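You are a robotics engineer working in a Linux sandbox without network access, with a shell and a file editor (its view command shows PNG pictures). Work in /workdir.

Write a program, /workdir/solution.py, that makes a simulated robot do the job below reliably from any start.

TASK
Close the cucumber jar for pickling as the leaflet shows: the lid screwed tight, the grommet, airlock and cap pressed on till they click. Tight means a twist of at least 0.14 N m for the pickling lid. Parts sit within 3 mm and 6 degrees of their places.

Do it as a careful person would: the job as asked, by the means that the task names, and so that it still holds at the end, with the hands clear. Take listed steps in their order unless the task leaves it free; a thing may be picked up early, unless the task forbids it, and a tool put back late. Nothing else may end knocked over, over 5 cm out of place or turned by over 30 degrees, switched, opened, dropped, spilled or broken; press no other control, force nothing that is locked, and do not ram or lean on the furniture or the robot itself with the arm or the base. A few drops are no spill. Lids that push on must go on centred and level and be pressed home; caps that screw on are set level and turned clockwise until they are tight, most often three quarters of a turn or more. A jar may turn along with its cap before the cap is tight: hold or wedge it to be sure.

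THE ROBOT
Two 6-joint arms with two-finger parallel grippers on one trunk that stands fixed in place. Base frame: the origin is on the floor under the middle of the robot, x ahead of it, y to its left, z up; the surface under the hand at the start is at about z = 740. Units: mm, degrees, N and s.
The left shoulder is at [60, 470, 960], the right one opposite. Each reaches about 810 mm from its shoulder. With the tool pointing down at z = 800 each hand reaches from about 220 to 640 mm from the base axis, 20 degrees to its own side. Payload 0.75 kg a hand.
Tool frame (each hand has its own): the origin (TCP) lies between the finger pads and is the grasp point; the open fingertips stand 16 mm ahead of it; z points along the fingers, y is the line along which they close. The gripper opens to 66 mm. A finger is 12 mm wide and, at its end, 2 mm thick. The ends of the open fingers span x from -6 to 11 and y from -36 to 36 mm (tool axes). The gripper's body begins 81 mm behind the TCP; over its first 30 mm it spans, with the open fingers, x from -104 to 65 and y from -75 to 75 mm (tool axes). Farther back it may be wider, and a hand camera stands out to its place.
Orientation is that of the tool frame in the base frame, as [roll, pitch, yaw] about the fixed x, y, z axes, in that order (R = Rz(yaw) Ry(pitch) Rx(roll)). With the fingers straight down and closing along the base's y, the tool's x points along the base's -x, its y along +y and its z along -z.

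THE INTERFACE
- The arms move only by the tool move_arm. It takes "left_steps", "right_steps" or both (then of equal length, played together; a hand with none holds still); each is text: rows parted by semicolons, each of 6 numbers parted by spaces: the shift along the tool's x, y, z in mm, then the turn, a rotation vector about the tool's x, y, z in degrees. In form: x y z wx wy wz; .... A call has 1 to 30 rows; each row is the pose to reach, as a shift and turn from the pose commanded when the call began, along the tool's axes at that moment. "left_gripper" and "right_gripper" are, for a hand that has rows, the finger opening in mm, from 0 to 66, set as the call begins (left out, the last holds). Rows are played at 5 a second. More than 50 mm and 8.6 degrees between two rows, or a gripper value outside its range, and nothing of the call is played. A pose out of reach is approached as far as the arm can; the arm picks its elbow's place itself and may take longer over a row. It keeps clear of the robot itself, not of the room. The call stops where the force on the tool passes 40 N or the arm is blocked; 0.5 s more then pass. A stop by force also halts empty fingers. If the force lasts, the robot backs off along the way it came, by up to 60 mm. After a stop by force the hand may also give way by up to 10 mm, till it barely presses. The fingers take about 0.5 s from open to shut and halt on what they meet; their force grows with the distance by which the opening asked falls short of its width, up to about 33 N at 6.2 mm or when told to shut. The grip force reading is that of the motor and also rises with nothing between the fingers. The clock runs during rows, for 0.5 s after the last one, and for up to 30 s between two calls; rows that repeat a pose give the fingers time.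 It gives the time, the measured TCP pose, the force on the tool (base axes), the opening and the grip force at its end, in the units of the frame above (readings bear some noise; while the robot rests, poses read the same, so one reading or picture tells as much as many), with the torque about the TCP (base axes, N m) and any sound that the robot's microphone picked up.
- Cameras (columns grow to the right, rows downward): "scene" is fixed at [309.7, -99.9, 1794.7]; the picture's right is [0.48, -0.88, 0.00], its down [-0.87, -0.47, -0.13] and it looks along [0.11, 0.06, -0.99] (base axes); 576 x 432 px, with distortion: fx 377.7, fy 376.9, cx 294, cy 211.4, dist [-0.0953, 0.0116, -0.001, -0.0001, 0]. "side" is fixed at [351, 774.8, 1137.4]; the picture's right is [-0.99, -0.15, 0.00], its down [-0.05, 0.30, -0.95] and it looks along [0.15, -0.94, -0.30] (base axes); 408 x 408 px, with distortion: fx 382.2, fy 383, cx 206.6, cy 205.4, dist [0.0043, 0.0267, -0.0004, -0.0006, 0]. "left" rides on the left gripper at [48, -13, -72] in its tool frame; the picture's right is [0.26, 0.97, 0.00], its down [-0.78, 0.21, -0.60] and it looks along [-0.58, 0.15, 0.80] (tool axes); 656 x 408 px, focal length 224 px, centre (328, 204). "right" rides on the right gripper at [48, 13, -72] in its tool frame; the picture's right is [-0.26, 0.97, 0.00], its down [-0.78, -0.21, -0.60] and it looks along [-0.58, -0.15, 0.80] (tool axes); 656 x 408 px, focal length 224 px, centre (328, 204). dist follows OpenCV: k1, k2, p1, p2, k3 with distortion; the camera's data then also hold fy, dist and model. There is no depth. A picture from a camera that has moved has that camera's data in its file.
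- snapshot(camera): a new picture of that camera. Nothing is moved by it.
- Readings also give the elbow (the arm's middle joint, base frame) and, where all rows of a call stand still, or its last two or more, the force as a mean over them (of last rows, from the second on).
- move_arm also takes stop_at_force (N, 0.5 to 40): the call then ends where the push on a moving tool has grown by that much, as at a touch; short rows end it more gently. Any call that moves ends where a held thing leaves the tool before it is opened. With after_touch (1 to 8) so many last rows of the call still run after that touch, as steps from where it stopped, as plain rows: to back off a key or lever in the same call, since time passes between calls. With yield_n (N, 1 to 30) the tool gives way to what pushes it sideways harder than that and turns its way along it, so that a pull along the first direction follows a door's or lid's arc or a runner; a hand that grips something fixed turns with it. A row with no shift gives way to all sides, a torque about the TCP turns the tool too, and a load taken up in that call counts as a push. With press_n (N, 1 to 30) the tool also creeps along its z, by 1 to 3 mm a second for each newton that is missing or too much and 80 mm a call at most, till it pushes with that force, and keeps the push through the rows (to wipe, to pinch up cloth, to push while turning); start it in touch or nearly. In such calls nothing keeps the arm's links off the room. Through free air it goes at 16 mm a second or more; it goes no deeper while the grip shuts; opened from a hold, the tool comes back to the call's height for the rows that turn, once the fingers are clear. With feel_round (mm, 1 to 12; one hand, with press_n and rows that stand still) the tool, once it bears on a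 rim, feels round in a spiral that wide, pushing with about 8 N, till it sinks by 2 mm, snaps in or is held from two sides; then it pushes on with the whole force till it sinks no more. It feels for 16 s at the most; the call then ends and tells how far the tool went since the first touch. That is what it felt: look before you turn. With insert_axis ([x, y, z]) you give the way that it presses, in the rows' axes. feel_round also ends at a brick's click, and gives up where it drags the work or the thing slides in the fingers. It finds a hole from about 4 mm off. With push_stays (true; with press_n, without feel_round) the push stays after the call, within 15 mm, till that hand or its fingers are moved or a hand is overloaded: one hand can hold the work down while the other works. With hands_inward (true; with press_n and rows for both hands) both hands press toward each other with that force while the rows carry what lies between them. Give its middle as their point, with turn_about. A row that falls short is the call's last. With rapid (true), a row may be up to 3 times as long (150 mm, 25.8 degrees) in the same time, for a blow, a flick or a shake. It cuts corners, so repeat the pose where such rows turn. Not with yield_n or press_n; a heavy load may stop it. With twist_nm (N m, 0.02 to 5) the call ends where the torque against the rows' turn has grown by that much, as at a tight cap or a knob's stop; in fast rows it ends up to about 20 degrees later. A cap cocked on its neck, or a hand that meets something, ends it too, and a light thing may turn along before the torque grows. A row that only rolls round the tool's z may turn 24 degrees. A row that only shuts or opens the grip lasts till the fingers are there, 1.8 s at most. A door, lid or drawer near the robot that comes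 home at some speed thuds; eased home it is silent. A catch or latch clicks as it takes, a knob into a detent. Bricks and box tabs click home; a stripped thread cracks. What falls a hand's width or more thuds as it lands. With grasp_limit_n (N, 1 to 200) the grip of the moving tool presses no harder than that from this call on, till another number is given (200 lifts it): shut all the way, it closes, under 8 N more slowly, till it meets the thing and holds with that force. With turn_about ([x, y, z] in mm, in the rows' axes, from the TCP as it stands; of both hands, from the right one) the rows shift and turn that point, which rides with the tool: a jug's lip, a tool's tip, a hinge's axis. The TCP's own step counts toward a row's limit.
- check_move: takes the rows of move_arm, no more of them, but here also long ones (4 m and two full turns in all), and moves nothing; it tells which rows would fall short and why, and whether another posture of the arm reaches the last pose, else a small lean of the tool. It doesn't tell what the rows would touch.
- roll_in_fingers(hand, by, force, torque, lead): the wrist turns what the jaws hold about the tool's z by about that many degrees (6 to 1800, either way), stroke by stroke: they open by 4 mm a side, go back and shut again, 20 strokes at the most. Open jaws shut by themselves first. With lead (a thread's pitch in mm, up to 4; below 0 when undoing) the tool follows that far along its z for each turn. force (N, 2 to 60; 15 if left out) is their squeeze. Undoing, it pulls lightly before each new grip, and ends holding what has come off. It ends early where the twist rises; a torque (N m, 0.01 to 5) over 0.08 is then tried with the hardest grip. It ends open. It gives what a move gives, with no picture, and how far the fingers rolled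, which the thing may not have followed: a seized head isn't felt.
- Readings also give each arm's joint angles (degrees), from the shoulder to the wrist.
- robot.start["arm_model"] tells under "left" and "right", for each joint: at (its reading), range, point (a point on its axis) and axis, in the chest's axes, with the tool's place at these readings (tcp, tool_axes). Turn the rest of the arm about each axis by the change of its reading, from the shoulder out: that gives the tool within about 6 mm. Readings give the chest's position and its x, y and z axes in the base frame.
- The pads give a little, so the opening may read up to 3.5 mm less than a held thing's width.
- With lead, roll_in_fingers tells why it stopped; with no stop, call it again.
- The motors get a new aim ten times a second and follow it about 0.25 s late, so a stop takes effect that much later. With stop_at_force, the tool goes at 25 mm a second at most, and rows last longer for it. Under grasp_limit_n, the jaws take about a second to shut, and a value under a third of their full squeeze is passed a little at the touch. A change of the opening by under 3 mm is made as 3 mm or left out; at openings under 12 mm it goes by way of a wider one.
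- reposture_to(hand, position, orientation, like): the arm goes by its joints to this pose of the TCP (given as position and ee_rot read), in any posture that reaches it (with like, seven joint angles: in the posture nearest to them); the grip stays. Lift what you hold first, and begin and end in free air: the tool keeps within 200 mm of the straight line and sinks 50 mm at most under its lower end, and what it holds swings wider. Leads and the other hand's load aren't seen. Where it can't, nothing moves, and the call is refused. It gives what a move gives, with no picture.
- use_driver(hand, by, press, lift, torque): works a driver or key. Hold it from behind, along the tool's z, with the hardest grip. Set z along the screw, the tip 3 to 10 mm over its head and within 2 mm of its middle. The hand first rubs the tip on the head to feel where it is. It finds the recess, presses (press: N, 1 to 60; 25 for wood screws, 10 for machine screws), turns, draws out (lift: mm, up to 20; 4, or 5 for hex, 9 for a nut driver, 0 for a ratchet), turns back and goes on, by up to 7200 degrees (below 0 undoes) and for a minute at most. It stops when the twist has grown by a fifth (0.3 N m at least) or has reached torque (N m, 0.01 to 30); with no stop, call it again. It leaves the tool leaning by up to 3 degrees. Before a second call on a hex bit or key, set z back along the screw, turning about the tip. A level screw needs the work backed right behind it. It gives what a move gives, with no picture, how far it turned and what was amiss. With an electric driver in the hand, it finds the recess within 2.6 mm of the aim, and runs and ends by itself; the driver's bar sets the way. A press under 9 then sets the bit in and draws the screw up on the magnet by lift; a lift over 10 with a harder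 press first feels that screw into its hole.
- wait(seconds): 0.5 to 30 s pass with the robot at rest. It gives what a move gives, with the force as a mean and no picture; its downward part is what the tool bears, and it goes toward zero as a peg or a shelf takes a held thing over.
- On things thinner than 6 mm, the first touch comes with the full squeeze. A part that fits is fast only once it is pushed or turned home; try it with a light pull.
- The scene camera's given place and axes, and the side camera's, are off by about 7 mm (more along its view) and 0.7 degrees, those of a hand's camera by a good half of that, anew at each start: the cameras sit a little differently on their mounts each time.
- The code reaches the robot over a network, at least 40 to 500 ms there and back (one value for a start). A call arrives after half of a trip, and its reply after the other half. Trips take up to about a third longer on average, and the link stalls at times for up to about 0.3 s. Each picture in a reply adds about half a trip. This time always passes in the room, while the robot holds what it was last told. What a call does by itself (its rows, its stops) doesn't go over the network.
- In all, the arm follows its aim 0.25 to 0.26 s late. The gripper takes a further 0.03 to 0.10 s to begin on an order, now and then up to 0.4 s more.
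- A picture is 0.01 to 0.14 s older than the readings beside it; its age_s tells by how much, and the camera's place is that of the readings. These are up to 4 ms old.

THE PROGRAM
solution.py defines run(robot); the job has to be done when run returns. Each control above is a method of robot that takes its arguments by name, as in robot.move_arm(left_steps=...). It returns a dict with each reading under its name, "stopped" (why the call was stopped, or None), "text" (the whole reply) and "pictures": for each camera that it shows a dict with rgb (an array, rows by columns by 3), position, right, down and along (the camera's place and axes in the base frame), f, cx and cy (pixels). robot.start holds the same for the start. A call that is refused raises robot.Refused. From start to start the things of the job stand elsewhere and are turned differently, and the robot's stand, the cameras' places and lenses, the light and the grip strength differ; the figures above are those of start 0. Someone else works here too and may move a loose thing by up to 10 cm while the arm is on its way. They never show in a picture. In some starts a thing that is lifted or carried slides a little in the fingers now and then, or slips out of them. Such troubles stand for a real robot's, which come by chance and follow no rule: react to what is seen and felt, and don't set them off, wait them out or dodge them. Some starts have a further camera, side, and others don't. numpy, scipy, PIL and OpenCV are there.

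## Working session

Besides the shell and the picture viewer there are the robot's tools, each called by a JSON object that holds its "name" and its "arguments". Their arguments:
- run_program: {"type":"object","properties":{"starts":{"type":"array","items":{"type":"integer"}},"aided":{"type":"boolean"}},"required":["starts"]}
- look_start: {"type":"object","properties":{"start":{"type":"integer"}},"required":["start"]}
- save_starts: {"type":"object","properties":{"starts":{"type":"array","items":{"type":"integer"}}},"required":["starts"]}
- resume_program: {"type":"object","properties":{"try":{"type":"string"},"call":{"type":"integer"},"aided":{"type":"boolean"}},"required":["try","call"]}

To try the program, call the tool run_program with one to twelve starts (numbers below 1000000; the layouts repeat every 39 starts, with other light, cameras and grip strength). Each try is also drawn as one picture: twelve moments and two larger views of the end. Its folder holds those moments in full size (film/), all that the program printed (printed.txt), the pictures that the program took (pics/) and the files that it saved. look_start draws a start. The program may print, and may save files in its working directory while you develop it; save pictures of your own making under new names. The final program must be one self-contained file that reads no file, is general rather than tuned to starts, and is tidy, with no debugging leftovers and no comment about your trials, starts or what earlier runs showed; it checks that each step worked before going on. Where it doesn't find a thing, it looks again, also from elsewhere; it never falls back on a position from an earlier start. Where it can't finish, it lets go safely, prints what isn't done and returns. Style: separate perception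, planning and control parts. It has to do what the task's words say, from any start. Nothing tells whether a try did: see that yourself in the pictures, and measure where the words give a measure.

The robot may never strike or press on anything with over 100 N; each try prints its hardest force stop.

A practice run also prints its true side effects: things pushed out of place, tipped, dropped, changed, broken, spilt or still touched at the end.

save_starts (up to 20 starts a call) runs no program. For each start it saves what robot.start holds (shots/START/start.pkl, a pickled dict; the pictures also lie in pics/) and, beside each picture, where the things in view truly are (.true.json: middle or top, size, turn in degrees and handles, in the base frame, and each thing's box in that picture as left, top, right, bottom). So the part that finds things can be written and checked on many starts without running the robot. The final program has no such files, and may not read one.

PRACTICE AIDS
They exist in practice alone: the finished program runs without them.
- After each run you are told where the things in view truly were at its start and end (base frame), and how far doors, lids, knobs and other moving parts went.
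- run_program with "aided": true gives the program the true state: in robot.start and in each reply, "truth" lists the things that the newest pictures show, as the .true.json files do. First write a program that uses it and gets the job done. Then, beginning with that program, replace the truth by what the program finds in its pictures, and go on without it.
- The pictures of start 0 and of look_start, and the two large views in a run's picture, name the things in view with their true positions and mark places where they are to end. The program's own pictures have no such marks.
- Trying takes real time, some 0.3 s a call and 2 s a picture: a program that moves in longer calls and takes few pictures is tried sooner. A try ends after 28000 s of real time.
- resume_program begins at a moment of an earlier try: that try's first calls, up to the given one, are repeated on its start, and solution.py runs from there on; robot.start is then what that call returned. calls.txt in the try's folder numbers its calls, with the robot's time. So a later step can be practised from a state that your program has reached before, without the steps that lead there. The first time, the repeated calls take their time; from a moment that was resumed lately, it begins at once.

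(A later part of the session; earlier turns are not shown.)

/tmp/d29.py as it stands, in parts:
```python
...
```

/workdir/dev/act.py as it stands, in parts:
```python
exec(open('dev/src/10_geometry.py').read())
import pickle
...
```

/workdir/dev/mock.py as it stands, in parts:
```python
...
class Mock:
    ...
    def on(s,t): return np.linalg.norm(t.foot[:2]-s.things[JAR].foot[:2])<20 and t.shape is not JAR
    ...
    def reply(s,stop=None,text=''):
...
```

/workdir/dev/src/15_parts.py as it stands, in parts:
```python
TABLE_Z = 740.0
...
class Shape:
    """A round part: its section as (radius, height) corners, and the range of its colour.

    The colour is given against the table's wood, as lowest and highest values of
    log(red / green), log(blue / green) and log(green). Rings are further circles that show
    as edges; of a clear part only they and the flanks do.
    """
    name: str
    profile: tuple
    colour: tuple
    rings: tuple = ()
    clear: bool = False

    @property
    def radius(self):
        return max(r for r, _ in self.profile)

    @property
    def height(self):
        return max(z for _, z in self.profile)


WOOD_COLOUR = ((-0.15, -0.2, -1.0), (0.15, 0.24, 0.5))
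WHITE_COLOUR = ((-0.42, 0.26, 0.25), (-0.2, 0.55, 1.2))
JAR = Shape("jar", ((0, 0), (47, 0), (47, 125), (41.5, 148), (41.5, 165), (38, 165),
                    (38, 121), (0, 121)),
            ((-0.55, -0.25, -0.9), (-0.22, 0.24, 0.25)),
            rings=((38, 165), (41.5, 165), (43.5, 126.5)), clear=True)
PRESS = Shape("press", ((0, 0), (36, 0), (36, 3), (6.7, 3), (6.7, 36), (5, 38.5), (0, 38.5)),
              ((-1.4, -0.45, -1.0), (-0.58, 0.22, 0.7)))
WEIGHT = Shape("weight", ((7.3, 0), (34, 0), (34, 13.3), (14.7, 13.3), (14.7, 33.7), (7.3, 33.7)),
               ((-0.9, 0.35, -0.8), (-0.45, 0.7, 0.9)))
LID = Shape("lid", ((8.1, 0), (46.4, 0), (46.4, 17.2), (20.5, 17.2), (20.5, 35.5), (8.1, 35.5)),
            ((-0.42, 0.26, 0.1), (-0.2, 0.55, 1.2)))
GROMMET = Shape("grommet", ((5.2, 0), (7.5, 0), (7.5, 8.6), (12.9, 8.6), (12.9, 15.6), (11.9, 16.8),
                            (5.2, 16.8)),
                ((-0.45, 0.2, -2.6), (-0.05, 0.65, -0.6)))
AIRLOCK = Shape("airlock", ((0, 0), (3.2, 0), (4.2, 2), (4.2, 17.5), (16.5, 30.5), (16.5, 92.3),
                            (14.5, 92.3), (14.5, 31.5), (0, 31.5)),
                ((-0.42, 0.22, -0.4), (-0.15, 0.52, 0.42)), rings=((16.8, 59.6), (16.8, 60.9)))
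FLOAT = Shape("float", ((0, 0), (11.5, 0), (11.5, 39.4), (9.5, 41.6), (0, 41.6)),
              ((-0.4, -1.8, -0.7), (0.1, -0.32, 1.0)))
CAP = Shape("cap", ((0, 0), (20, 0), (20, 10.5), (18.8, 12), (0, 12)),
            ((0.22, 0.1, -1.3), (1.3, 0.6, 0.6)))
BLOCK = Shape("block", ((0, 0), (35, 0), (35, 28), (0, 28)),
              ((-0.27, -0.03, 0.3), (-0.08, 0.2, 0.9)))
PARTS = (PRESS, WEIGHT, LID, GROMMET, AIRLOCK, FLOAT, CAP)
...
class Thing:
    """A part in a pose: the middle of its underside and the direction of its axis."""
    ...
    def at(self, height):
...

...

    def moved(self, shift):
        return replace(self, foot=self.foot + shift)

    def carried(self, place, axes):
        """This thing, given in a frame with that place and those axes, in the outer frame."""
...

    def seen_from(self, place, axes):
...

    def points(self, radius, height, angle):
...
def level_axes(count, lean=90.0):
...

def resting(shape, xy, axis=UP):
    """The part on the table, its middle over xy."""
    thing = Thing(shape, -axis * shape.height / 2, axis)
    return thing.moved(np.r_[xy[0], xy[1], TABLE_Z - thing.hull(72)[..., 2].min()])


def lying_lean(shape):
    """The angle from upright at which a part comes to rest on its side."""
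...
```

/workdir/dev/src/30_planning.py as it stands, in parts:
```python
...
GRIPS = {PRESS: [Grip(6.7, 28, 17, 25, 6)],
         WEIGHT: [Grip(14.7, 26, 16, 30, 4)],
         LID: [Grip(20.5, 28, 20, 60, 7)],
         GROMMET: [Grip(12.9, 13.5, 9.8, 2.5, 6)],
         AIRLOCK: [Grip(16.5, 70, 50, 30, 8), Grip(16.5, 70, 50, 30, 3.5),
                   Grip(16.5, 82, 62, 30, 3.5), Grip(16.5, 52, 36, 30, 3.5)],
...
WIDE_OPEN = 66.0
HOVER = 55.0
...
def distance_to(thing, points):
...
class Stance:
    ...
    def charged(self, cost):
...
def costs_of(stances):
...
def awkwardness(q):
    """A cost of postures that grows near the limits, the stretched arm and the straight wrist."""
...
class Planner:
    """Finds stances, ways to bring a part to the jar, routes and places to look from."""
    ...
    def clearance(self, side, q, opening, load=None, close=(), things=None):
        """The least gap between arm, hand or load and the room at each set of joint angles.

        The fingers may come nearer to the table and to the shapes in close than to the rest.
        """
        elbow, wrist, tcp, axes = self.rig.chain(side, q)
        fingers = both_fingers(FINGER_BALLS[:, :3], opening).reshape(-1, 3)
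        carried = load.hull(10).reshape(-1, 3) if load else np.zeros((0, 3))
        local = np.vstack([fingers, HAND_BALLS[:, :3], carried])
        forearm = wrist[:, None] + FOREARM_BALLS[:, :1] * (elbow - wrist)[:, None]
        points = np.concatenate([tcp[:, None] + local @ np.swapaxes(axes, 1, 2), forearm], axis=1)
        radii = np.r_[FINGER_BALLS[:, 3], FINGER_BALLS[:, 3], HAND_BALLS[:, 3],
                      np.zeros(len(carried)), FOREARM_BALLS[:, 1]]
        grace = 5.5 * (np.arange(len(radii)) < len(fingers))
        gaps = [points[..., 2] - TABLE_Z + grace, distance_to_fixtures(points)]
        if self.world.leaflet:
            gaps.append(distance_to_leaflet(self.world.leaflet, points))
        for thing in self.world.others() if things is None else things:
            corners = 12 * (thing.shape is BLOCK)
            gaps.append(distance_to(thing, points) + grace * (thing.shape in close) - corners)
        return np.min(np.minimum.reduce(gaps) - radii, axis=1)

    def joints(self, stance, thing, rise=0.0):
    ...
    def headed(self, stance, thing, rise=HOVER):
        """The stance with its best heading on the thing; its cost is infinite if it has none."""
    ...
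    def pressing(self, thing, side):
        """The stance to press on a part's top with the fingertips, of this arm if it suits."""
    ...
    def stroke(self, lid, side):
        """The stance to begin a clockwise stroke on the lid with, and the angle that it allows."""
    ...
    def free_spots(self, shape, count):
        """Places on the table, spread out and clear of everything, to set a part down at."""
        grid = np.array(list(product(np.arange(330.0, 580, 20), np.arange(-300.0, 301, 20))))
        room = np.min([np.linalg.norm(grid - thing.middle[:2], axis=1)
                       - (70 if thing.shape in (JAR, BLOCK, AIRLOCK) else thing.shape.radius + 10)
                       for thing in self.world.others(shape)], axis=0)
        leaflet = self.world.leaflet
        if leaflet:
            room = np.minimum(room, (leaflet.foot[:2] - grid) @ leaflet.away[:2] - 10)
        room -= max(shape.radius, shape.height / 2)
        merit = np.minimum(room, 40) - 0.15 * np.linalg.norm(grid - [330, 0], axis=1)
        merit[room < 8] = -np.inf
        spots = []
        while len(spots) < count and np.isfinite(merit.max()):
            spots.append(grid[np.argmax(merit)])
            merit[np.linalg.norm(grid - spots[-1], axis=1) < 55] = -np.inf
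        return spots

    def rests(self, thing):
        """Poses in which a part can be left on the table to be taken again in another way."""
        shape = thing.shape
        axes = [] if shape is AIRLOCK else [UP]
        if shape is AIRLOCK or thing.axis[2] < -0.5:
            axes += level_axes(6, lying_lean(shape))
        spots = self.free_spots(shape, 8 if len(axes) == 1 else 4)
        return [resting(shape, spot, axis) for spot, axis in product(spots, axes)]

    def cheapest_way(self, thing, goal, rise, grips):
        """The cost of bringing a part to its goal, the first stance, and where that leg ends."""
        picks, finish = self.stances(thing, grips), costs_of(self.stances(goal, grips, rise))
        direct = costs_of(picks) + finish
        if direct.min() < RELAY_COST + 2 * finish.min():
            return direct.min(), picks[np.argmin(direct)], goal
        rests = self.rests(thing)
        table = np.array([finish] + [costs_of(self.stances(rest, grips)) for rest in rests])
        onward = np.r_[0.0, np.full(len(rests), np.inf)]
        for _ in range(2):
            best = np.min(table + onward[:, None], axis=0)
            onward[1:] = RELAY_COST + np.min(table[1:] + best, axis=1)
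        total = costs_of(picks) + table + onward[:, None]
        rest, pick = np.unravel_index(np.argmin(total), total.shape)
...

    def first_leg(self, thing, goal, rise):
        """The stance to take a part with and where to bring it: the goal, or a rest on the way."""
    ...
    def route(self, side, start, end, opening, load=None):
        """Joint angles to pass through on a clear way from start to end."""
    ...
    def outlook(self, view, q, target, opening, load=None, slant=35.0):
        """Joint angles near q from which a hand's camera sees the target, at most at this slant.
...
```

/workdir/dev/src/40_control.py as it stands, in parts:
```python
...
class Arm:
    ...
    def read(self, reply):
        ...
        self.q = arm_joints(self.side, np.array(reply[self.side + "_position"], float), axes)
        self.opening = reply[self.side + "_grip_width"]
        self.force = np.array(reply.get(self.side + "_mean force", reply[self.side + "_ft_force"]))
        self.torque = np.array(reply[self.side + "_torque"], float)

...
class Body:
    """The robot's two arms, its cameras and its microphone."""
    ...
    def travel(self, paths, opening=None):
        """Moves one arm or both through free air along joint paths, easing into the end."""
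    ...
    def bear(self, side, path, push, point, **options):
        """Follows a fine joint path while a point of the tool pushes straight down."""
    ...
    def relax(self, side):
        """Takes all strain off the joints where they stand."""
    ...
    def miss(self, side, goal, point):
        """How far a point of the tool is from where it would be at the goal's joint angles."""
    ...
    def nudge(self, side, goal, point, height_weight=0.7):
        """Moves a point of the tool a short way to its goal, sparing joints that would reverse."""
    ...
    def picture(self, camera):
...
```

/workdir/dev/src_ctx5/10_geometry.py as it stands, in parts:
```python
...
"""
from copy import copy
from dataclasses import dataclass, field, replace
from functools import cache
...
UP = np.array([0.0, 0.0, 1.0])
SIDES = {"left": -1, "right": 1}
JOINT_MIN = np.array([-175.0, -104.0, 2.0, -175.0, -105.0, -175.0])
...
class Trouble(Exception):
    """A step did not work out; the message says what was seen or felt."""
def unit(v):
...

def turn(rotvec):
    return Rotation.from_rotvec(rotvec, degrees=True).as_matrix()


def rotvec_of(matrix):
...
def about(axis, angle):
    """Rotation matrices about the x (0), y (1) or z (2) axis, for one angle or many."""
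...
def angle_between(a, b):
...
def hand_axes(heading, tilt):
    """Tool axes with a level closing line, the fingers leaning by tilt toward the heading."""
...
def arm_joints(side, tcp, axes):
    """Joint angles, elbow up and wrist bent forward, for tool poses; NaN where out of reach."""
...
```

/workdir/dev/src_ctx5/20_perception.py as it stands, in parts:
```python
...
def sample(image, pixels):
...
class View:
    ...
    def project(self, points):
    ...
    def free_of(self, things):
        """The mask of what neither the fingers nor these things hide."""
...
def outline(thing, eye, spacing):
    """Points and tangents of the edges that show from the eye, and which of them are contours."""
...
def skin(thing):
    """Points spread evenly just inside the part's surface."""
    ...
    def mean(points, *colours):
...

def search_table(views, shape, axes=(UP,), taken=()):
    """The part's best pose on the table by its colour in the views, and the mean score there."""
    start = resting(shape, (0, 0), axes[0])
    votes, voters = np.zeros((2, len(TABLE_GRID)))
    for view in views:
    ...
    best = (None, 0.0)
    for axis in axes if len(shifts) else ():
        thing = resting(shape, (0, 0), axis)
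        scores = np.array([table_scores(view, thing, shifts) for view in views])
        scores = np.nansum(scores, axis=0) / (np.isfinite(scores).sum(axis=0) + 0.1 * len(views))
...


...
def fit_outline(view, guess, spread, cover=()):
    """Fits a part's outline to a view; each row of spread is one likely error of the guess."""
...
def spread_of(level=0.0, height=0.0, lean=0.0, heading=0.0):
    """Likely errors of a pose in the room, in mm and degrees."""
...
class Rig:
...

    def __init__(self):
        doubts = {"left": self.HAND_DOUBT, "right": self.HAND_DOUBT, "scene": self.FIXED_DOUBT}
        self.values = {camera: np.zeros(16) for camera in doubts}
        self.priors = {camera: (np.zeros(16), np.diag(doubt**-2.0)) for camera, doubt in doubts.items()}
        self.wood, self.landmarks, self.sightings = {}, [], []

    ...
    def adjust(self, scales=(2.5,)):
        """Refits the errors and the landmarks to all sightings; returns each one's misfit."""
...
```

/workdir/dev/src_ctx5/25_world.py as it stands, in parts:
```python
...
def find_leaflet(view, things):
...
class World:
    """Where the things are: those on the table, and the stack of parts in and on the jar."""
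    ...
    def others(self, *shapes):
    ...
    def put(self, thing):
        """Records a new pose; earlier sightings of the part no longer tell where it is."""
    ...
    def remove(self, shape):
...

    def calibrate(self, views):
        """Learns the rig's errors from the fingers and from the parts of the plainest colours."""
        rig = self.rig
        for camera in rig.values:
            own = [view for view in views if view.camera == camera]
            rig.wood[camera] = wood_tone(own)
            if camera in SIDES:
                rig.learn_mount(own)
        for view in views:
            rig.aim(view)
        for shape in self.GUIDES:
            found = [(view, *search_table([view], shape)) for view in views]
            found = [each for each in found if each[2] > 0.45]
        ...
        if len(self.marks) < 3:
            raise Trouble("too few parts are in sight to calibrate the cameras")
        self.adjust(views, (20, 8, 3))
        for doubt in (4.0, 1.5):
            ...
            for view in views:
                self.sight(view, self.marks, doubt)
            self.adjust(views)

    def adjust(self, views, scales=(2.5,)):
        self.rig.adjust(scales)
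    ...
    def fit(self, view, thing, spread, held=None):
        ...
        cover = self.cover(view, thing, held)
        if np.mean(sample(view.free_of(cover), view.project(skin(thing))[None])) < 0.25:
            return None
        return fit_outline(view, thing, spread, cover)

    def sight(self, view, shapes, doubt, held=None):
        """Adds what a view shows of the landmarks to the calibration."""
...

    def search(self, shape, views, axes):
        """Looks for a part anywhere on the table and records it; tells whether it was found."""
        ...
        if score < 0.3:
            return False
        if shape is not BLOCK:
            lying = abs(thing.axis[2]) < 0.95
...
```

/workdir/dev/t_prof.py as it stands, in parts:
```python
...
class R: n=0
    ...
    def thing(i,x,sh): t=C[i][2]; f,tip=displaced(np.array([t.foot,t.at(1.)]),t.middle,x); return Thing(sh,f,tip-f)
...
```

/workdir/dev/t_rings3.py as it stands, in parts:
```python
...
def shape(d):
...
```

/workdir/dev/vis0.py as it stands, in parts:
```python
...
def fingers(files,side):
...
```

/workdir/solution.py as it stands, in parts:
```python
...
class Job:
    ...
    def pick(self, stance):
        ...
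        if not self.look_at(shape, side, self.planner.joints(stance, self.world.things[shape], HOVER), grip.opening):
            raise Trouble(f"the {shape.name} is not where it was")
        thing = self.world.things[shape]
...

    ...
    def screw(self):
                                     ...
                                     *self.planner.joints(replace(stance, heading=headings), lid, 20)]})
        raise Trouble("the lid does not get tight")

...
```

```bash
cd /workdir && python3 - <<'EOF'
p='dev/src/15_parts.py'; s=open(p).read()
s=s.replace('BLOCK = Shape("block", ((0, 0), (35, 0), (35, 28), (0, 28)),','BLOCK = Shape("block", ((0, 0), (45, 0), (45, 28), (0, 28)),     # a cylinder round its corners')
open(p,'w').write(s)
p='dev/src/30_planning.py'; s=open(p).read()
s=s.replace('''            corners = 12 * (thing.shape is BLOCK)
            gaps.append(distance_to(thing, points) + grace * (thing.shape in close) - corners)''','''            gaps.append(distance_to(thing, points) + grace * (thing.shape in close))''')
s=s.replace('''                       - (70 if thing.shape in (JAR, BLOCK, AIRLOCK) else thing.shape.radius + 10)''','''                       - (70 if thing.shape in (JAR, AIRLOCK) else thing.shape.radius + 10)''')
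open(p,'w').write(s)
EOF
python3 dev/build.py lib; python3 /tmp/d29.py | tail -n +2 | head -30; python3 dev/t_plan.py 29 30 | sed 's/  */ /g'; cat dev/t_world.py
```

```text
1375 lines
70 -108.0 180.0 awk 1.3 gap -3.5 block [  32.5   55.1   60.2  -16.5   53.5 -124. ]
70 -99.0 175.0 awk 5.0 gap -1.6 block [  31.4   64.1   40.5  -10.4   73.  -131.2]
70 -90.0 180.0 awk 18.9 gap -1.8 block [  27.9   68.5   30.9   -0.    80.6 -137.1]
70 90.0 5.0 awk 5.4 gap -2.4 block [26.3 64.7 38.8  3.9 73.3 40.3]
70 99.0 355.0 awk 7.8 gap -1.6 block [ 31.   65.4  37.7 -10.3  74.4  48.2]
70 108.0 345.0 awk 17.1 gap -0.8 block [ 35.5  68.4  34.3 -23.8  78.   53.3]
70 117.0 350.0 awk 0.5 gap -1.7 block [ 36.7  58.5  56.2 -31.7  59.2  64.3]
82 -108.0 175.0 awk 1.4 gap -0.8 block [  32.7   60.4   49.5  -18.7   62.5 -125.5]
82 -99.0 175.0 awk 16.1 gap 1.5 block [  30.5   67.7   33.3  -10.2   76.4 -132.7]
82 -90.0 185.0 awk 14.0 gap -1.7 block [  25.8   66.9   34.2    3.9   75.6 -140. ]
82 81.0 20.0 awk 13.8 gap -2.8 block [19.6 67.4 36.1 22.5 73.8 27.2]
82 90.0 5.0 awk 18.8 gap -0.5 block [25.5 68.9 30.3  3.9 77.6 39.8]
82 99.0 355.0 awk 20.7 gap 2.8 block [ 30.2  69.5  29.5 -10.1  78.3  46.6]
82 108.0 350.0 awk 9.1 gap 3.3 block [ 33.5  65.8  38.8 -21.   71.7  53. ]
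82 117.0 345.0 awk 4.6 gap 3.4 block [ 36.7  64.3  44.9 -32.6  67.8  59.9]
82 126.0 355.0 awk 0.9 gap -3.9 block [ 36.8  55.   66.5 -43.9  46.9  77.8]
52 108.0 345.0 awk 3.4 gap -3.7 block [ 36.9  64.   43.3 -24.2  74.4  56.4]
{'press': 131, 'weight': 133, 'lid': 145, 'grommet': 58, 'airlock': 90, 'float': 90, 'cap': 90}
29 28s pr:l6r6(0.6) we:r24(1.0) li:l30(1.7) gr:r12(1.3) ai:r117[23]l48(0.4) fl:r18(1.9) ca:r18(0.6) 
30 29s pr:r12(0.5) we:l-24(5.5) li:l30(1.0) gr:r-6(1.3) ai:r-108r42(0.8) fl:r-6(1.7) ca:r0(0.6) 
from t_survey import *
def build(V):
    w=World(); w.calibrate(V)
    for sh in (JAR,BLOCK,GROMMET,AIRLOCK):
        if not w.search(sh,V,level_axes(24)[:12] if sh is AIRLOCK else [UP]): print('missing',sh.name)
    w.leaflet=find_leaflet(V[-1],w.others()); return w
if __name__=='__main__':
  for s in sys.argv[1:]:
    V=views_of(load('runs/011_start'+s)); T=truth0(s); t0=time.time(); w=build(V); t1=time.time()
    A=np.array([w.things[sh].middle[:2] for sh in w.marks]); B=np.array([T[NAME[sh.name]]['centre'][:2] for sh in w.marks]); f,th=align(A,B)
    print(s,'%.1fs'%(t1-t0),*[(sh.name,f(t.middle[:2])-T[NAME[sh.name]]['centre'][:2]) for sh,t in w.things.items() if sh not in w.marks],'yaw %.1f'%((bearing(w.things[AIRLOCK].axis)+th-T['airlock']['yaw'])%360),w.leaflet.foot,bearing(w.leaflet.away),w.leaflet.half_width)
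    J=[w.fit(v,w.things[JAR],spread_of(3,.5)) for v in V]
    print('   jar',*['%.2f/%.2f/%.2f %s'%(j.support,j.visible,j.colour,(j.thing.foot-w.things[JAR].foot)[:2]) for j in J if j])
    w.rig.sightings=[]; pickle.dump(w,open(f'/tmp/w{s}.pkl','wb'))
```

```bash
cd /workdir && python3 - <<'EOF'
p='dev/src/25_world.py'; s=open(p).read()
s=s.replace('''    def calibrate(self, views):''','''    @property
    def anchor(self):
        """The part of the stack that shows best where the jar stands."""
        return next(shape for shape in (LID, WEIGHT, PRESS, JAR) if shape in self.stack)

    def move_stack(self, anchor):
        """Records a new pose of the anchor; the rest of the stack follows it over the table."""
        shift = (anchor.foot - self.things[anchor.shape].foot) * LEVEL
        for shape in self.stack:
            self.put(anchor if shape is anchor.shape else self.things[shape].moved(shift))

    def calibrate(self, views):''')
s=s.replace('''        if np.mean(sample(view.free_of(cover), view.project(skin(thing))[None])) < 0.25:
            return None
''','''        points, _, contour = outline(thing, view.place, 5)
        if np.mean(sample(view.free_of(cover), view.project(points[contour])[None])) < 0.25:
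            return None
''')
a=s.index('    def search(self, shape')
s=s[:a]+'''    def search(self, poses, views):
        """Looks all over the table for a part in one of these poses; gives it as found, or None."""
        shape = poses[0].shape
        taken = self.others(shape, *(self.stack if shape in self.stack else ()))
        thing, score = search_table(views, poses, taken)
        if score < 0.3:
            return None
        if shape is BLOCK:
            return thing
        guesses = [thing]
        if abs(thing.axis[2]) < 0.05:
            guesses.append(resting(shape, 2 * skin(thing).mean(axis=0) - thing.middle, -thing.axis))
        spread = spread_of(4, 0.5, 0, 8 * thing.lying)
        fits = max(([fit for view in views if (fit := self.fit(view, guess, spread))]
                    for guess in guesses), key=lambda fits: sum(fit.support**2 for fit in fits))
        found = [fit.thing for fit in fits if fit.good]
        if not found:
            return None
        axis = unit(np.median([each.axis for each in found], axis=0))
        middle = np.r_[np.median([each.middle for each in found], axis=0)[:2], thing.middle[2]]
        return Thing(shape, middle - axis * shape.height / 2, axis)
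'''
s=s.replace("search_table([view], shape)","search_table([view], [resting(shape)])")
open(p,'w').write(s)

p='dev/src/20_perception.py'; s=open(p).read()
s=s.replace('''def search_table(views, shape, axes=(UP,), taken=()):
    """The part's best pose on the table by its colour in the views, and the mean score there."""
    start = resting(shape, (0, 0), axes[0])
''','''def search_table(views, poses, taken=()):
    """Shifts these poses of a part from the origin all over the table, judging them by colour.

    Gives the best pose and its mean score in the views.
    """
    start, shape = poses[0], poses[0].shape
''')
s=s.replace('''    for axis in axes if len(shifts) else ():
        thing = resting(shape, (0, 0), axis)
''','''    for thing in poses if len(shifts) else ():
''')
open(p,'w').write(s)

p='dev/src/15_parts.py'; s=open(p).read()
s=s.replace('def resting(shape, xy, axis=UP):','def resting(shape, xy=(0.0, 0.0), axis=UP):')
s=s.replace('''    def moved(self, shift):''','''    @property
    def lying(self):
        return abs(self.axis[2]) < 0.95

    def moved(self, shift):''')
open(p,'w').write(s)
p='dev/src/10_geometry.py'; s=open(p).read()
s=s.replace('''SIDES = {''','''LEVEL = np.array([1.0, 1.0, 0.0])
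SIDES = {''',1)
s=s.replace('''def turn(rotvec):''','''def level_length(v):
    return np.hypot(v[..., 0], v[..., 1])


def turn(rotvec):''')
open(p,'w').write(s)
EOF
cat > dev/src/45_skills.py <<'EOF'
# Poses of the left hand for looking round: TCP, heading, tilt and sideways lean.
SURVEY = (((260, 200, 1060), 0, -5, 0), ((430, 190, 1050), 25, -12, -14),
          ((440, 300, 1040), 10, -6, 14), ((380, 400, 1050), 85, 12, 10),
          ((290, 300, 1070), 55, -15, -14))
PARKED = ((300, 540, 1110), 10, 0, 0)
STEEP = 3.0                    # the slant of a look from straight above


def posture(side, tcp, heading, tilt, lean, lift=0.0):
    s = SIDES[side]
    axes = hand_axes(s * heading, tilt) @ about(0, s * lean)
    return arm_joints(side, np.array(tcp) * [1.0, -s, 1.0] + lift * UP, axes)


def table_poses(shape, fallen=False):
    """The ways in which a part may rest on the table, at the origin."""
    if shape is AIRLOCK:
        axes = level_axes(24)[:12] + [-UP] * fallen
    elif shape in (GROMMET, FLOAT, CAP) and fallen:
        axes = [UP, -UP] + level_axes(12, lying_lean(shape)) * (shape is not CAP)
    else:
        axes = [UP]
    return [resting(shape, axis=axis) for axis in axes]


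class Skills:
    """Looking, carrying and feeling, with one arm at a time while the other one is parked."""

    def __init__(self, robot):
        self.body, self.world = Body(robot), World()
        self.planner, self.rig = Planner(self.world), self.world.rig
        self.views = {}            # the newest view of each camera
        self.working = None        # the arm that is not parked
        self.hold = None           # the stance in which a part is held

    # ---- Moving

    @property
    def arm(self):
        return self.body.arms[self.working]

    @property
    def load(self):
        """The part in the working hand, in its tool frame."""
        return self.hold.held if self.hold and self.hold.side == self.working else None

    def tool(self):
        return self.rig.tool(self.working, self.arm.q)

    def feel_load(self):
        if self.hold and self.body.arms[self.hold.side].opening < self.hold.grip.radius:
            shape, self.hold = self.hold.held.shape, None
            raise Trouble(f"the {shape.name} has slipped out of the fingers")

    def go(self, side, q, opening=None):
        """Moves an arm on a clear way to these joint angles; an empty hand takes this opening."""
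        if side != self.working:
            self.park()
        self.working = side
        opening = None if self.load else opening
        width = max(opening or 0, self.arm.opening)
        self.body.travel({side: self.planner.route(side, self.arm.q, q, width, self.load)}, opening)
        self.feel_load()

    def park(self):
        if self.working:
            self.go(self.working, posture(self.working, *PARKED))
        self.working = None

    def slide(self, stance, thing, end):
        """Moves the tool straight up or down to a height over its stance on a thing."""
        start = self.offset(stance, thing, stance.pinch)[2]
        rises = np.linspace(start, end, int(abs(end - start) / 20) + 2)[1:]
        self.body.travel({stance.side: self.planner.joints(stance, thing, rises)})
        self.feel_load()

    def back_off(self):
        """Takes the working hand up and away from whatever it is at, empty fingers opened."""
        self.body.relax(self.working)
        if not self.load and self.arm.squeeze > 1.5:
            self.body.grip(self.working, min(self.arm.opening + 12, WIDE_OPEN))
        tcp, axes = self.tool()
        for way in (UP, -axes[:, 2]):
            path = self.rig.joints(self.working, tcp + np.outer([20, 40, 60], way), axes)
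            if np.isfinite(awkwardness(path)).all() and np.abs(path - self.arm.q).max() < 40:
                self.body.travel({self.working: path})
                return

    def offset(self, stance, thing, point):
        """How far a point of the tool is from where the stance on the thing has it."""
        return -self.body.miss(stance.side, self.planner.joints(stance, thing), point)

    def step(self, stance, thing, point, height, **options):
        """One short move of a point of the tool toward a height over its place."""
        self.body.nudge(stance.side, self.planner.joints(stance, thing, height), point, **options)
        self.feel_load()
        return self.offset(stance, thing, point)

    def centre(self, stance, thing, point, height):
        for _ in range(8):
            if level_length(self.offset(stance, thing, point)) < 0.7:
                return
            self.step(stance, thing, point, height)

    def feel_down(self, stance, thing, point, lowest, gates=()):
        """Lowers a point of the tool toward its place; tells whether it came to bear on something.

        It is centred anew just over each of the heights in gates.
        """
        offset, free, patience = self.offset(stance, thing, point), self.arm.force[2], 6
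        for _ in range(40):
            height = offset[2]
            if height < lowest:
                break
            gate = max([gate for gate in gates if gate < height - 1], default=None)
            gap = height - (gate or 0)
            if gate and gap < 6 and level_length(offset) > 1 and patience:
                stride, patience = 0.4, patience - 1
            else:
                stride = np.clip(gap - 4.5, 3.5, 12)
            offset = self.step(stance, thing, point, max(height - stride, lowest - 1.5))
            stuck = height - offset[2] < 0.5 * stride
            if self.arm.force[2] > max(free, 1) + (2.5 if stuck else 6):
                return True
            if not stuck or stride < 1:
                free = max(free, self.arm.force[2])
        return False

    # ---- Looking

    def view(self, camera):
        self.views[camera] = self.rig.aim(self.body.picture(camera))
        return self.views[camera]

    def survey(self):
        """Looks round with both hands, calibrates the arms and finds what is on the table."""
        views = []
        for lift in (0.0, 50.0):
            for pose in SURVEY + (PARKED,):
                self.body.travel({side: [posture(side, *pose, lift)] for side in SIDES})
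                views += map(self.body.picture, ["scene"] if pose is PARKED else SIDES)
            if self.world.calibrate(views):
                break
        else:
            raise Trouble("too few parts are in sight to calibrate the cameras")
        self.views = {view.camera: view for view in views}
        for shape in (JAR, BLOCK) + PARTS:
            if shape not in self.world.things:
                if thing := self.world.search(table_poses(shape), views):
                    self.world.put(thing)
        self.world.leaflet = find_leaflet(self.views["scene"], self.world.others())

    def sweep(self, poses):
        """Looks for a part in one of these poses from more and more places, until it is found."""
        views = []
        sides = [side for side in SIDES if not (self.hold and self.hold.side == side)]
        for side in sorted(sides, key=lambda side: side != self.working):
            for pose in SURVEY:
                options = np.array([posture(side, *pose, lift) for lift in (0.0, 40.0, 80.0)])
                options = options[np.isfinite(awkwardness(options))]
                options = options[self.planner.clearance(side, options, WIDE_OPEN) > 25]
                if len(options):
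                    self.go(side, options[0], WIDE_OPEN)
                    views.append(self.view(side))
                if len(views) > 1 and (thing := self.world.search(poses, views)):
                    return thing
        self.park()
        if thing := self.world.search(poses, [self.view("scene")] + views):
            return thing
        raise Trouble(f"the {poses[0].shape.name} is nowhere to be seen")

    def look(self, thing, side=None, q=None, opening=None, slant=35.0):
        """A view of a thing from a hand near these joint angles, or near where it is."""
        side, q = side or self.working, self.arm.q if q is None else q
        load = self.hold.held if self.hold and self.hold.side == side else None
        width = self.body.arms[side].opening if load or not opening else opening
        self.go(side, self.planner.outlook(self.views[side], q, thing, width, load, slant), opening)
        return self.view(side)

    def look_down(self, thing):
        """A view of a thing from straight above, from a hand that is empty."""
        surcharges = {side: 3.0 * (side != self.working) for side in SIDES
                      if not (self.hold and self.hold.side == side)}
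        side, q = self.planner.over(thing.at(thing.shape.height) + 75 * UP, surcharges)
        return self.look(thing, side, q, WIDE_OPEN, STEEP)

    def measure(self, shape, view):
        """Finds a part on the table anew in a close view, which also refines the calibration."""
        world, known = self.world, self.world.things[shape]
        fit = world.fit(view, known, spread_of(4, 1, 0, 4 * known.lying), self.load)
        if not (fit and fit.good):
            return False
        if np.linalg.norm(fit.thing.foot - known.foot) > 3:
            world.put(fit.thing)
        world.sight(view, list(world.marks), 1.5, self.load)
        world.adjust([view])
        known = world.things[shape] if shape in world.marks else fit.thing
        fit = world.fit(view, known, spread_of(2, 0.5, 0, 2 * known.lying), self.load)
        if fit and fit.good:
            world.things[shape] = fit.thing
        return True

    def track(self, view, doubt=3.0):
        """Finds the jar anew in a view, by its anchor; tells whether that was seen."""
        known = self.world.things[self.world.anchor]
        fit = self.world.fit(view, known, spread_of(doubt, 0.7), self.load)
        if not (fit and fit.good and fit.visible > 0.4):
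            return False
        hazy = known.shape is JAR and self.load
        if not hazy or level_length(fit.thing.foot - known.foot) > 4:
            self.world.move_stack(fit.thing)
        return True

    def find_jar(self):
        """Looks at the jar from above, after searching the table for it if it has been moved."""
        world = self.world
        if JAR in world.things and self.track(self.look_down(world.things[world.anchor]), 4):
            return
        shape = LID if LID in world.stack else JAR
        height = world.things[LID].foot[2] if shape is LID else TABLE_Z
        found = self.sweep([Thing(shape, height * UP)])
        world.things.setdefault(JAR, found)
        world.move_stack(found)
        if not self.track(self.look_down(world.things[world.anchor]), 5):
            raise Trouble("the jar does not show from above")

    def watch_load(self, view):
        """Looks at the part in hand and takes note if it has slid between the fingers."""
        tcp, axes = self.tool()
        expected, grip = self.load.carried(tcp, axes), self.hold.grip
        for doubt in (1.0, 3.0):
            spread = np.diag([2.0 * doubt, 0.3, 2.0 * doubt, 0.5, 3.0 * doubt, 0.5])
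            fit = fit_outline(view, expected, spread @ block_diag(axes.T, axes.T))
            if fit.good:
                break
        squashed = max(2 * grip.radius - self.arm.opening - 1, 0)
        slid = (np.linalg.norm(fit.thing.foot - expected.foot) > 2 + squashed
                or angle_between(fit.thing.axis, expected.axis) > 3 + squashed)
        if fit.good and slid:
            self.hold = replace(self.hold, held=fit.thing.seen_from(tcp, axes))

    # ---- Handling

    def close_on(self, stance, thing):
        grip = stance.grip
        for _ in range(5):
            offset = self.step(stance, thing, stance.pinch, 0.0, height_weight=1.5)
            if np.linalg.norm(offset / [1.5, 1.5, 1.5]) < 1:
                break
        self.body.grip(stance.side, 0, 4 if grip.force > 8 else 9, grasp_limit_n=grip.force)
        if not -7 < self.arm.opening - 2 * grip.radius < 2.5:
            raise Trouble(f"the fingers did not close on the {thing.shape.name}")

    def grasp(self, stance, thing):
        """Shuts the fingers on a part, which then counts as held and centred between them."""
        self.close_on(stance, thing)
        held, height = thing.seen_from(*self.tool()), stance.grip.height
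        axis = unit(held.axis * [1, 0, 1])
        held = Thing(thing.shape, held.at(height) * [1, 0, 1] - height * axis, axis)
        self.hold = replace(stance, held=held)
        self.world.remove(thing.shape)

    def pick(self, stance):
        """Takes a part from where it lies and lifts it."""
        shape, side, world = stance.held.shape, stance.side, self.world
        hover = self.planner.joints(stance, world.things[shape], HOVER)
        if not self.measure(shape, self.look(world.things[shape], side, hover, stance.grip.opening)):
            raise Trouble(f"the {shape.name} is not where it was")
        thing = world.things[shape]
        hover = self.planner.joints(stance, thing, HOVER)
        if np.abs(hover - self.arm.q).max() > 2:
            self.go(side, hover)
        self.slide(stance, thing, 7)
        fit = world.fit(self.view(side), thing, spread_of(1.5, 0.7, 0, 1.5 * thing.lying))
        if not (fit and fit.good):
            raise Trouble(f"the {shape.name} is not between the fingers")
        self.grasp(stance, fit.thing)
        self.slide(stance, fit.thing, HOVER)
        self.watch_load(self.view(side))

    def let_go(self, stance, thing, rise):
        """Opens the fingers from a part that rests in this pose, and takes the hand up."""
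        self.hold = None
        self.body.grip(stance.side, stance.grip.opening)
        self.world.put(thing)
        self.slide(stance, thing, rise)

    def set_down(self, rest):
        stance = self.planner.headed(self.hold, rest)
        if not np.isfinite(stance.cost):
            raise Trouble(f"the {rest.shape.name} cannot be set down there")
        self.go(stance.side, self.planner.joints(stance, rest, HOVER))
        self.slide(stance, rest, 6)
        self.feel_down(stance, rest, stance.pinch, -5.0)
        self.body.relax(stance.side)
        self.let_go(stance, rest.moved(self.offset(stance, rest, stance.pinch) * LEVEL), HOVER)

    def put_aside(self):
        """Sets the part in hand down wherever that is easiest."""
        rests = self.planner.rests(self.hold.held.carried(np.zeros(3), np.eye(3)).upright())
        self.set_down(min(rests, key=lambda rest: self.planner.headed(self.hold, rest).cost))
EOF
cat > dev/src/50_job.py <<'EOF'
# =============================================================================================
# The job
# =============================================================================================

@dataclass(frozen=True)
class Seat:
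    """Heights of a part's underside over the table: where it enters, is let go and ends."""
    entry: float
    rest: float
    home: float
    clicks: int = 0            # how many fits have snapped in once this part is in place

    @property
    def gate(self):
        return self.entry - self.rest

    @property
    def rise(self):
        return self.gate + 22


SEATS = {PRESS: Seat(165, 122, 122), WEIGHT: Seat(165, 125.5, 125.5), LID: Seat(165, 159, 151.5),
         GROMMET: Seat(186.5, 180.5, 179, 1), AIRLOCK: Seat(196, 177, 176, 2),
         FLOAT: Seat(268, 241, 210, 2), CAP: Seat(268, 261, 260, 3)}
# Shifts of the aim for each try at an opening that a part has missed.
AIMS = np.array([[0, 0, 0], [0, 0, 0], [1.5, 0, 0], [-1.5, 0, 0], [0, 1.5, 0], [0, -1.5, 0]])
PUSHES = (9, 12, 15, 18, 21, 24, 27, 30, 33, 36, 40)
THREAD_PITCH = 6.0
TIGHT = 0.14
ATTEMPTS = 6


class Job(Skills):
    """The leaflet's steps, each one checked and, if need be, done again."""

    def goal(self, shape):
        """The pose in which a part is to be let go."""
        things = self.world.things
        centre = things[LID if LID in self.world.stack else JAR].foot
        if shape is WEIGHT:
            stray = (things[PRESS].foot - centre) * LEVEL
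            centre = centre + unit(stray) * max(level_length(stray) - 1, 0)
        return Thing(shape, centre * LEVEL + (TABLE_Z + SEATS[shape].rest) * UP)

    def fetch(self, shape):
        """Gets a part into a hand that can put it in its place, by way of the table if need be."""
        rise = SEATS[shape].rise
        if self.hold and self.planner.headed(self.hold, self.goal(shape), rise).cost > 30:
            self.put_aside()
        for _ in range(5):
            if self.hold:
                return
            goal = self.goal(shape)
            stance, rest = self.planner.first_leg(self.world.things[shape], goal, rise)
            self.pick(stance)
            if rest is not goal:
                self.set_down(rest)
        raise Trouble(f"the {shape.name} does not get to the jar")

    def aimed(self, shape):
        """The stance for the part in hand at its goal."""
        stance = self.planner.headed(self.hold, self.goal(shape), SEATS[shape].rise)
        if not np.isfinite(stance.cost):
            raise Trouble(f"the {shape.name} is held in a way that does not reach the jar")
        return stance

    def approach(self, shape):
        """Carries the part in hand to a little over its opening, looking at the jar on the way."""
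        rise, stance = SEATS[shape].rise, self.aimed(shape)
        over = self.planner.joints(stance, self.goal(shape), rise)
        view = self.look(self.world.things[self.world.anchor], stance.side, over)
        self.watch_load(view)
        if not self.track(view):
            self.find_jar()
        stance = self.aimed(shape)
        self.go(stance.side, self.planner.joints(stance, self.goal(shape), rise))
        return stance

    def lower(self, stance, goal):
        """Lowers the part in hand toward its goal; tells whether it got there."""
        shape, foot = goal.shape, stance.held.foot
        lowest = {GROMMET: -1.0, FLOAT: 1.5}.get(shape, -5.0)
        bears = self.feel_down(stance, goal, foot, lowest, [SEATS[shape].gate])
        if bears:
            self.body.relax(stance.side)
        self.watch_load(self.view(stance.side))
        height = self.offset(replace(stance, held=self.load), goal, self.load.foot)[2]
        if height < -3.5 and not bears and shape is not GROMMET:
            raise Trouble(f"nothing bears the {shape.name} where the jar was")
        return height < 3.5

    def insert(self, shape):
        """Puts the part in hand in its place and lets it go."""
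        seat, stance = SEATS[shape], self.approach(shape)
        for aim in AIMS:
            self.slide(stance, self.goal(shape), seat.gate + 9)
            view = self.view(stance.side)
            self.watch_load(view)
            if shape not in (PRESS, WEIGHT, LID) and not self.track(view, 1.5):
                raise Trouble("the jar is not where it was")
            stance, goal = replace(stance, held=self.load), self.goal(shape).moved(aim)
            if self.lower(stance, goal):
                break
        else:
            raise Trouble(f"the {shape.name} does not go in")
        if shape is AIRLOCK:
            self.shove(shape, stance.held.foot, [push for push in PUSHES if push <= 30])
        self.leave(stance, goal)

    def leave(self, stance, goal):
        """Lets go of a part at its goal; one that has play there is centred first."""
        seat, foot = SEATS[goal.shape], stance.held.foot
        if goal.shape in (PRESS, WEIGHT, FLOAT):
            self.centre(stance, goal, foot, self.offset(stance, goal, foot)[2] + 1)
        thing = goal.moved(self.offset(stance, goal, foot) * LEVEL)
        self.world.stack.append(goal.shape)
        self.let_go(stance, thing, seat.rise + 10)
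        if goal.shape is FLOAT:
            self.world.put(thing.moved((seat.home - seat.rest) * UP))

    def stray(self, shape):
        """Looks at a part in the jar from above; tells how far it is off the jar's middle."""
        world = self.world
        view = self.look(world.things[JAR], opening=WIDE_OPEN, slant=STEEP)
        if not self.track(view):
            raise Trouble(f"the {shape.name} does not show in the jar")
        fit = world.fit(view, world.things[JAR], spread_of(1.5, 0.5))
        if fit and fit.good:
            world.put(fit.thing)
        return level_length(world.things[shape].foot - world.things[JAR].foot)

    def centre_in_jar(self, shape):
        """Takes the press or the weight again and shifts it until it is in the jar's middle."""
        for allowed in (1.4, 1.8, 2.2):
            if self.stray(shape) < allowed:
                return
            thing, seat = self.world.things[shape], SEATS[shape]
            stances = [stance.charged(3 * (stance.side != self.working))
                       for stance in self.planner.stances(thing, GRIPS[shape], seat.rise)]
            stance = stances[np.argmin(costs_of(stances))]
            self.go(stance.side, self.planner.joints(stance, thing, seat.rise), stance.grip.opening)
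            self.slide(stance, thing, 7)
            self.grasp(stance, thing)
            self.world.stack.remove(shape)
            goal = Thing(shape, self.world.things[JAR].foot * LEVEL + thing.foot[2] * UP)
            self.leave(self.hold, goal)
        if self.stray(shape) > 3:
            raise Trouble(f"the {shape.name} stays off the jar's middle")

    def swing(self, stance, lid, angle, push, step, **options):
        """Turns the lid clockwise while pushing on it; tells how far it got and if it stopped."""
        angles = np.linspace(0, angle, int(np.ceil(angle / step)) + 1)[1:]
        path = self.planner.joints(replace(stance, heading=stance.heading - angles), lid,
                                   -angles * THREAD_PITCH / 360)
        before = self.tool()[1]
        stopped = self.body.bear(stance.side, path, push, stance.pinch, **options)
        return rotvec_of(before @ self.tool()[1].T)[2], stopped

    def screw(self):
        """Screws the lid tight, stroke by stroke; the push on it keeps the jar from turning."""
        world, seat = self.world, SEATS[LID]
        stance, span = self.planner.stroke(world.things[LID], self.working)
        side, opening = stance.side, stance.grip.opening
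        self.go(side, self.planner.joints(stance, world.things[LID], 22), opening)
        for _ in range(int(900 / span) + 3):
            if not self.track(self.view(side)):
                raise Trouble("the lid is not where it was")
            lid = world.things[LID]
            self.slide(stance, lid, 5)
            self.close_on(stance, lid)
            angle, stopped = self.swing(stance, lid, max(span - 12, 25), 6, 7.5, twist_nm=TIGHT)
            lid = lid.moved(-angle * THREAD_PITCH / 360 * UP)
            turned, tight = replace(stance, heading=stance.heading - angle), False
            if stopped or self.arm.torque[2] > 1.5 * TIGHT:
                angle, _ = self.swing(turned, lid, 12, 14, 3)
                turned = replace(turned, heading=turned.heading - angle)
                tight = self.arm.torque[2] > TIGHT + 0.12
            self.body.relax(side)
            self.body.grip(side, opening)
            world.put(lid)
            if tight:
                self.slide(turned, lid, 45)
                if lid.foot[2] > TABLE_Z + seat.home + 3.5:
                    raise Trouble("the lid jams before it is down")
                return
            headings = np.linspace(turned.heading, stance.heading, int(span / 10) + 1)
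            back = self.planner.joints(replace(stance, heading=headings), lid, 20)
            self.body.travel({side: [self.planner.joints(turned, lid, 8), *back]})
        raise Trouble("the lid does not get tight")

    def shove(self, shape, point, pushes):
        """Pushes straight down, harder each time, until the part is heard to snap in."""
        q = self.arm.q
        for push in pushes:
            if self.body.clicks >= SEATS[shape].clicks:
                break
            if self.body.bear(self.working, [q] * 3, push, point):
                break
        self.body.relax(self.working)

    def press_home(self, shape):
        """Presses on a part with the fingertips until it clicks."""
        stance = self.planner.pressing(self.world.things[shape], self.working)
        over = self.planner.joints(stance, self.world.things[shape], 25)
        if stance.side != self.working:
            self.track(self.look(self.world.things[LID], stance.side, over))
        thing = self.world.things[shape]
        self.go(stance.side, self.planner.joints(stance, thing, 25), stance.grip.opening)
        self.slide(stance, thing, 8)
        if not self.feel_down(stance, thing, stance.pinch, -7.0, [1.0]):
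            raise Trouble(f"the fingertips do not meet the {shape.name}")
        self.shove(shape, stance.pinch, PUSHES)
        self.slide(stance, thing, 35)
        if self.body.clicks < SEATS[shape].clicks:
            raise Trouble(f"the {shape.name} did not click")

    def inspect(self, shape):
        """Looks whether a part sits upright on the jar's axis, at about its height."""
        world, seat = self.world, SEATS[shape]
        view = self.look(world.things[shape], opening=50, slant=STEEP if shape is FLOAT else 30)
        if shape is not LID:
            self.track(view, 2)
        known = world.things[shape]
        guess = Thing(shape, world.things[LID].foot * LEVEL + known.foot[2] * UP)
        play = {LID: 3.0, FLOAT: 1.5}.get(shape, 0.7)
        fit = world.fit(view, guess, spread_of(play, 2, 2))
        if not (fit and fit.good):
            raise Trouble(f"the {shape.name} does not show in its place")
        height = fit.thing.foot[2] - TABLE_Z
        highest = seat.home if shape is FLOAT else seat.rest
        if not seat.home - 4 < height < highest + 4 or angle_between(fit.thing.axis, UP) > 5:
            raise Trouble(f"the {shape.name} sits askew")
        if shape is LID:
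            world.move_stack(Thing(LID, fit.thing.foot))

    def fasten(self, shape):
        """Does what the leaflet asks once a part is in its place, and checks the outcome."""
        if shape in (PRESS, WEIGHT):
            self.centre_in_jar(shape)
            return
        self.inspect(shape)
        if shape is LID:
            self.screw()
        elif self.body.clicks < SEATS[shape].clicks:
            self.press_home(AIRLOCK if shape is FLOAT else shape)
        else:
            return
        self.inspect(shape)

    def locate(self, shape):
        """Finds a part that is not held: on the jar, where it last lay, or anywhere else."""
        world, seat = self.world, SEATS[shape]
        if shape in world.stack:
            world.stack.remove(shape)
        known = world.things.get(shape)
        if known and known.foot[2] < TABLE_Z + 60 and self.measure(shape, self.look_down(known)):
            return
        world.remove(shape)
        heights = (seat.home, seat.rest, seat.entry)
        guesses = [Thing(shape, self.goal(shape).foot * LEVEL + (TABLE_Z + height) * UP)
                   for height in heights]
        world.put(guesses[-1])
        view = self.look_down(guesses[0])
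        world.remove(shape)
        self.track(view)
        fits = [fit_outline(view, guess, spread_of(level, 2, lean))
                for guess, (level, lean) in product(guesses, ((1.5, 1.5), (6, 7)))]
        fit = max(fits, key=lambda fit: fit.good + fit.support)
        if not fit.good:
            world.put(self.sweep(table_poses(shape, fallen=True)))
            return
        world.put(fit.thing)
        if fit.thing.foot[2] < TABLE_Z + seat.rest + 3.5 and angle_between(fit.thing.axis, UP) < 5:
            world.stack.append(shape)

    def place(self, shape):
        """One step of the leaflet; after any trouble it looks at how things are and goes on."""
        world = self.world
        for attempt in range(ATTEMPTS):
            try:
                if attempt and self.working:
                    self.back_off()
                    self.feel_load()
                if shape not in world.stack and not self.hold and shape in world.things:
                    lost = attempt > 0
                else:
                    lost = not self.hold and (attempt > 0 or shape not in world.stack)
                if shape is PRESS and not attempt or attempt and (self.hold or shape in world.stack):
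                    self.find_jar()
                if lost:
                    self.locate(shape)
                if shape not in world.stack:
                    self.fetch(shape)
                    self.insert(shape)
                self.fasten(shape)
                return
            except Trouble as trouble:
                print(f"{shape.name}: {trouble}")
        raise Trouble(f"the {shape.name} is not in place after {ATTEMPTS} attempts")

    def withdraw(self):
        """Sets down whatever is held and takes the hands clear."""
        for action in (self.back_off, self.put_aside, self.park):
            with suppress(Trouble):
                if self.working and (self.hold or action != self.put_aside):
                    action()


def run(robot):
    job, undone = Job(robot), list(PARTS)
    try:
        job.survey()
        while undone:
            job.place(undone[0])
            print(f"{undone.pop(0).name}: in place")
    except (Trouble, robot.Refused) as trouble:
        print(f"Stopped: {trouble}. Not done: {', '.join(shape.name for shape in undone)}.")
    job.withdraw()
EOF
python3 - <<'EOF'
p='/workdir/dev/src/45_skills.py'; s=open(p).read()
s=s.replace("rests = self.planner.rests(self.hold.held.carried(np.zeros(3), np.eye(3)).upright())","rests = self.planner.rests(self.hold.held.shape, self.hold.held.shape is not LID)")
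open(p,'w').write(s)
p='/workdir/dev/src/30_planning.py'; s=open(p).read()
s=s.replace('''    def rests(self, thing):
        """Poses in which a part can be left on the table to be taken again in another way."""
        shape = thing.shape
        axes = [] if shape is AIRLOCK else [UP]
        if shape is AIRLOCK or thing.axis[2] < -0.5:
''','''    def rests(self, shape, lying=False):
        """Poses in which a part can be left on the table to be taken again in another way."""
        axes = [] if shape is AIRLOCK else [UP]
        if shape is AIRLOCK or lying:
''').replace("rests = self.rests(thing)","rests = self.rests(thing.shape, lying=thing.axis[2] < -0.5)")
open(p,'w').write(s)
p='/workdir/dev/src/45_skills.py'; s=open(p).read()
s=s.replace('''        rests = self.planner.rests(self.hold.held.shape, self.hold.held.shape is not LID)
        self.set_down(min(rests, key=lambda rest: self.planner.headed(self.hold, rest).cost))''','''        rests = self.planner.rests(self.hold.held.shape, lying=True)
        self.set_down(min(rests, key=lambda rest: self.planner.headed(self.hold, rest).cost
                          + 50 * rest.lying))''')
open(p,'w').write(s)
p='/workdir/dev/src/40_control.py'; s=open(p).read()
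s=s.replace('''        self.opening = reply[self.side + "_grip_width"]
''','''        self.opening = reply[self.side + "_grip_width"]
        self.squeeze = reply[self.side + "_grip_force"]
''')
open(p,'w').write(s)
p='/workdir/dev/src/10_geometry.py'; s=open(p).read()
s=s.replace("from copy import copy\n","from contextlib import suppress\nfrom copy import copy\n")
open(p,'w').write(s)
p='/workdir/dev/src/25_world.py'; s=open(p).read()
s=s.replace('''        """Learns the rig's errors from the fingers and from the parts of the plainest colours."""
        rig = self.rig
''','''        """Learns the rig's errors from the fingers and from the parts of the plainest colours.

        Tells whether enough of these parts were in sight.
        """
        rig = self.rig
        rig.forget()
        self.things, self.marks = {}, {}
''').replace('''            raise Trouble("too few parts are in sight to calibrate the cameras")
''','''            return False
''').replace('''                self.sight(view, self.marks, doubt)
            self.adjust(views)
''','''                self.sight(view, self.marks, doubt)
            self.adjust(views)
        return True
''')
open(p,'w').write(s)
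p='/workdir/dev/src/20_perception.py'; s=open(p).read()
s=s.replace('''    def __init__(self):
        doubts = {"left"''','''    def __init__(self):
        self.forget()

    def forget(self):
        doubts = {"left"''')
open(p,'w').write(s)
EOF
python3 dev/build.py lib
```

```text
2030 lines
```

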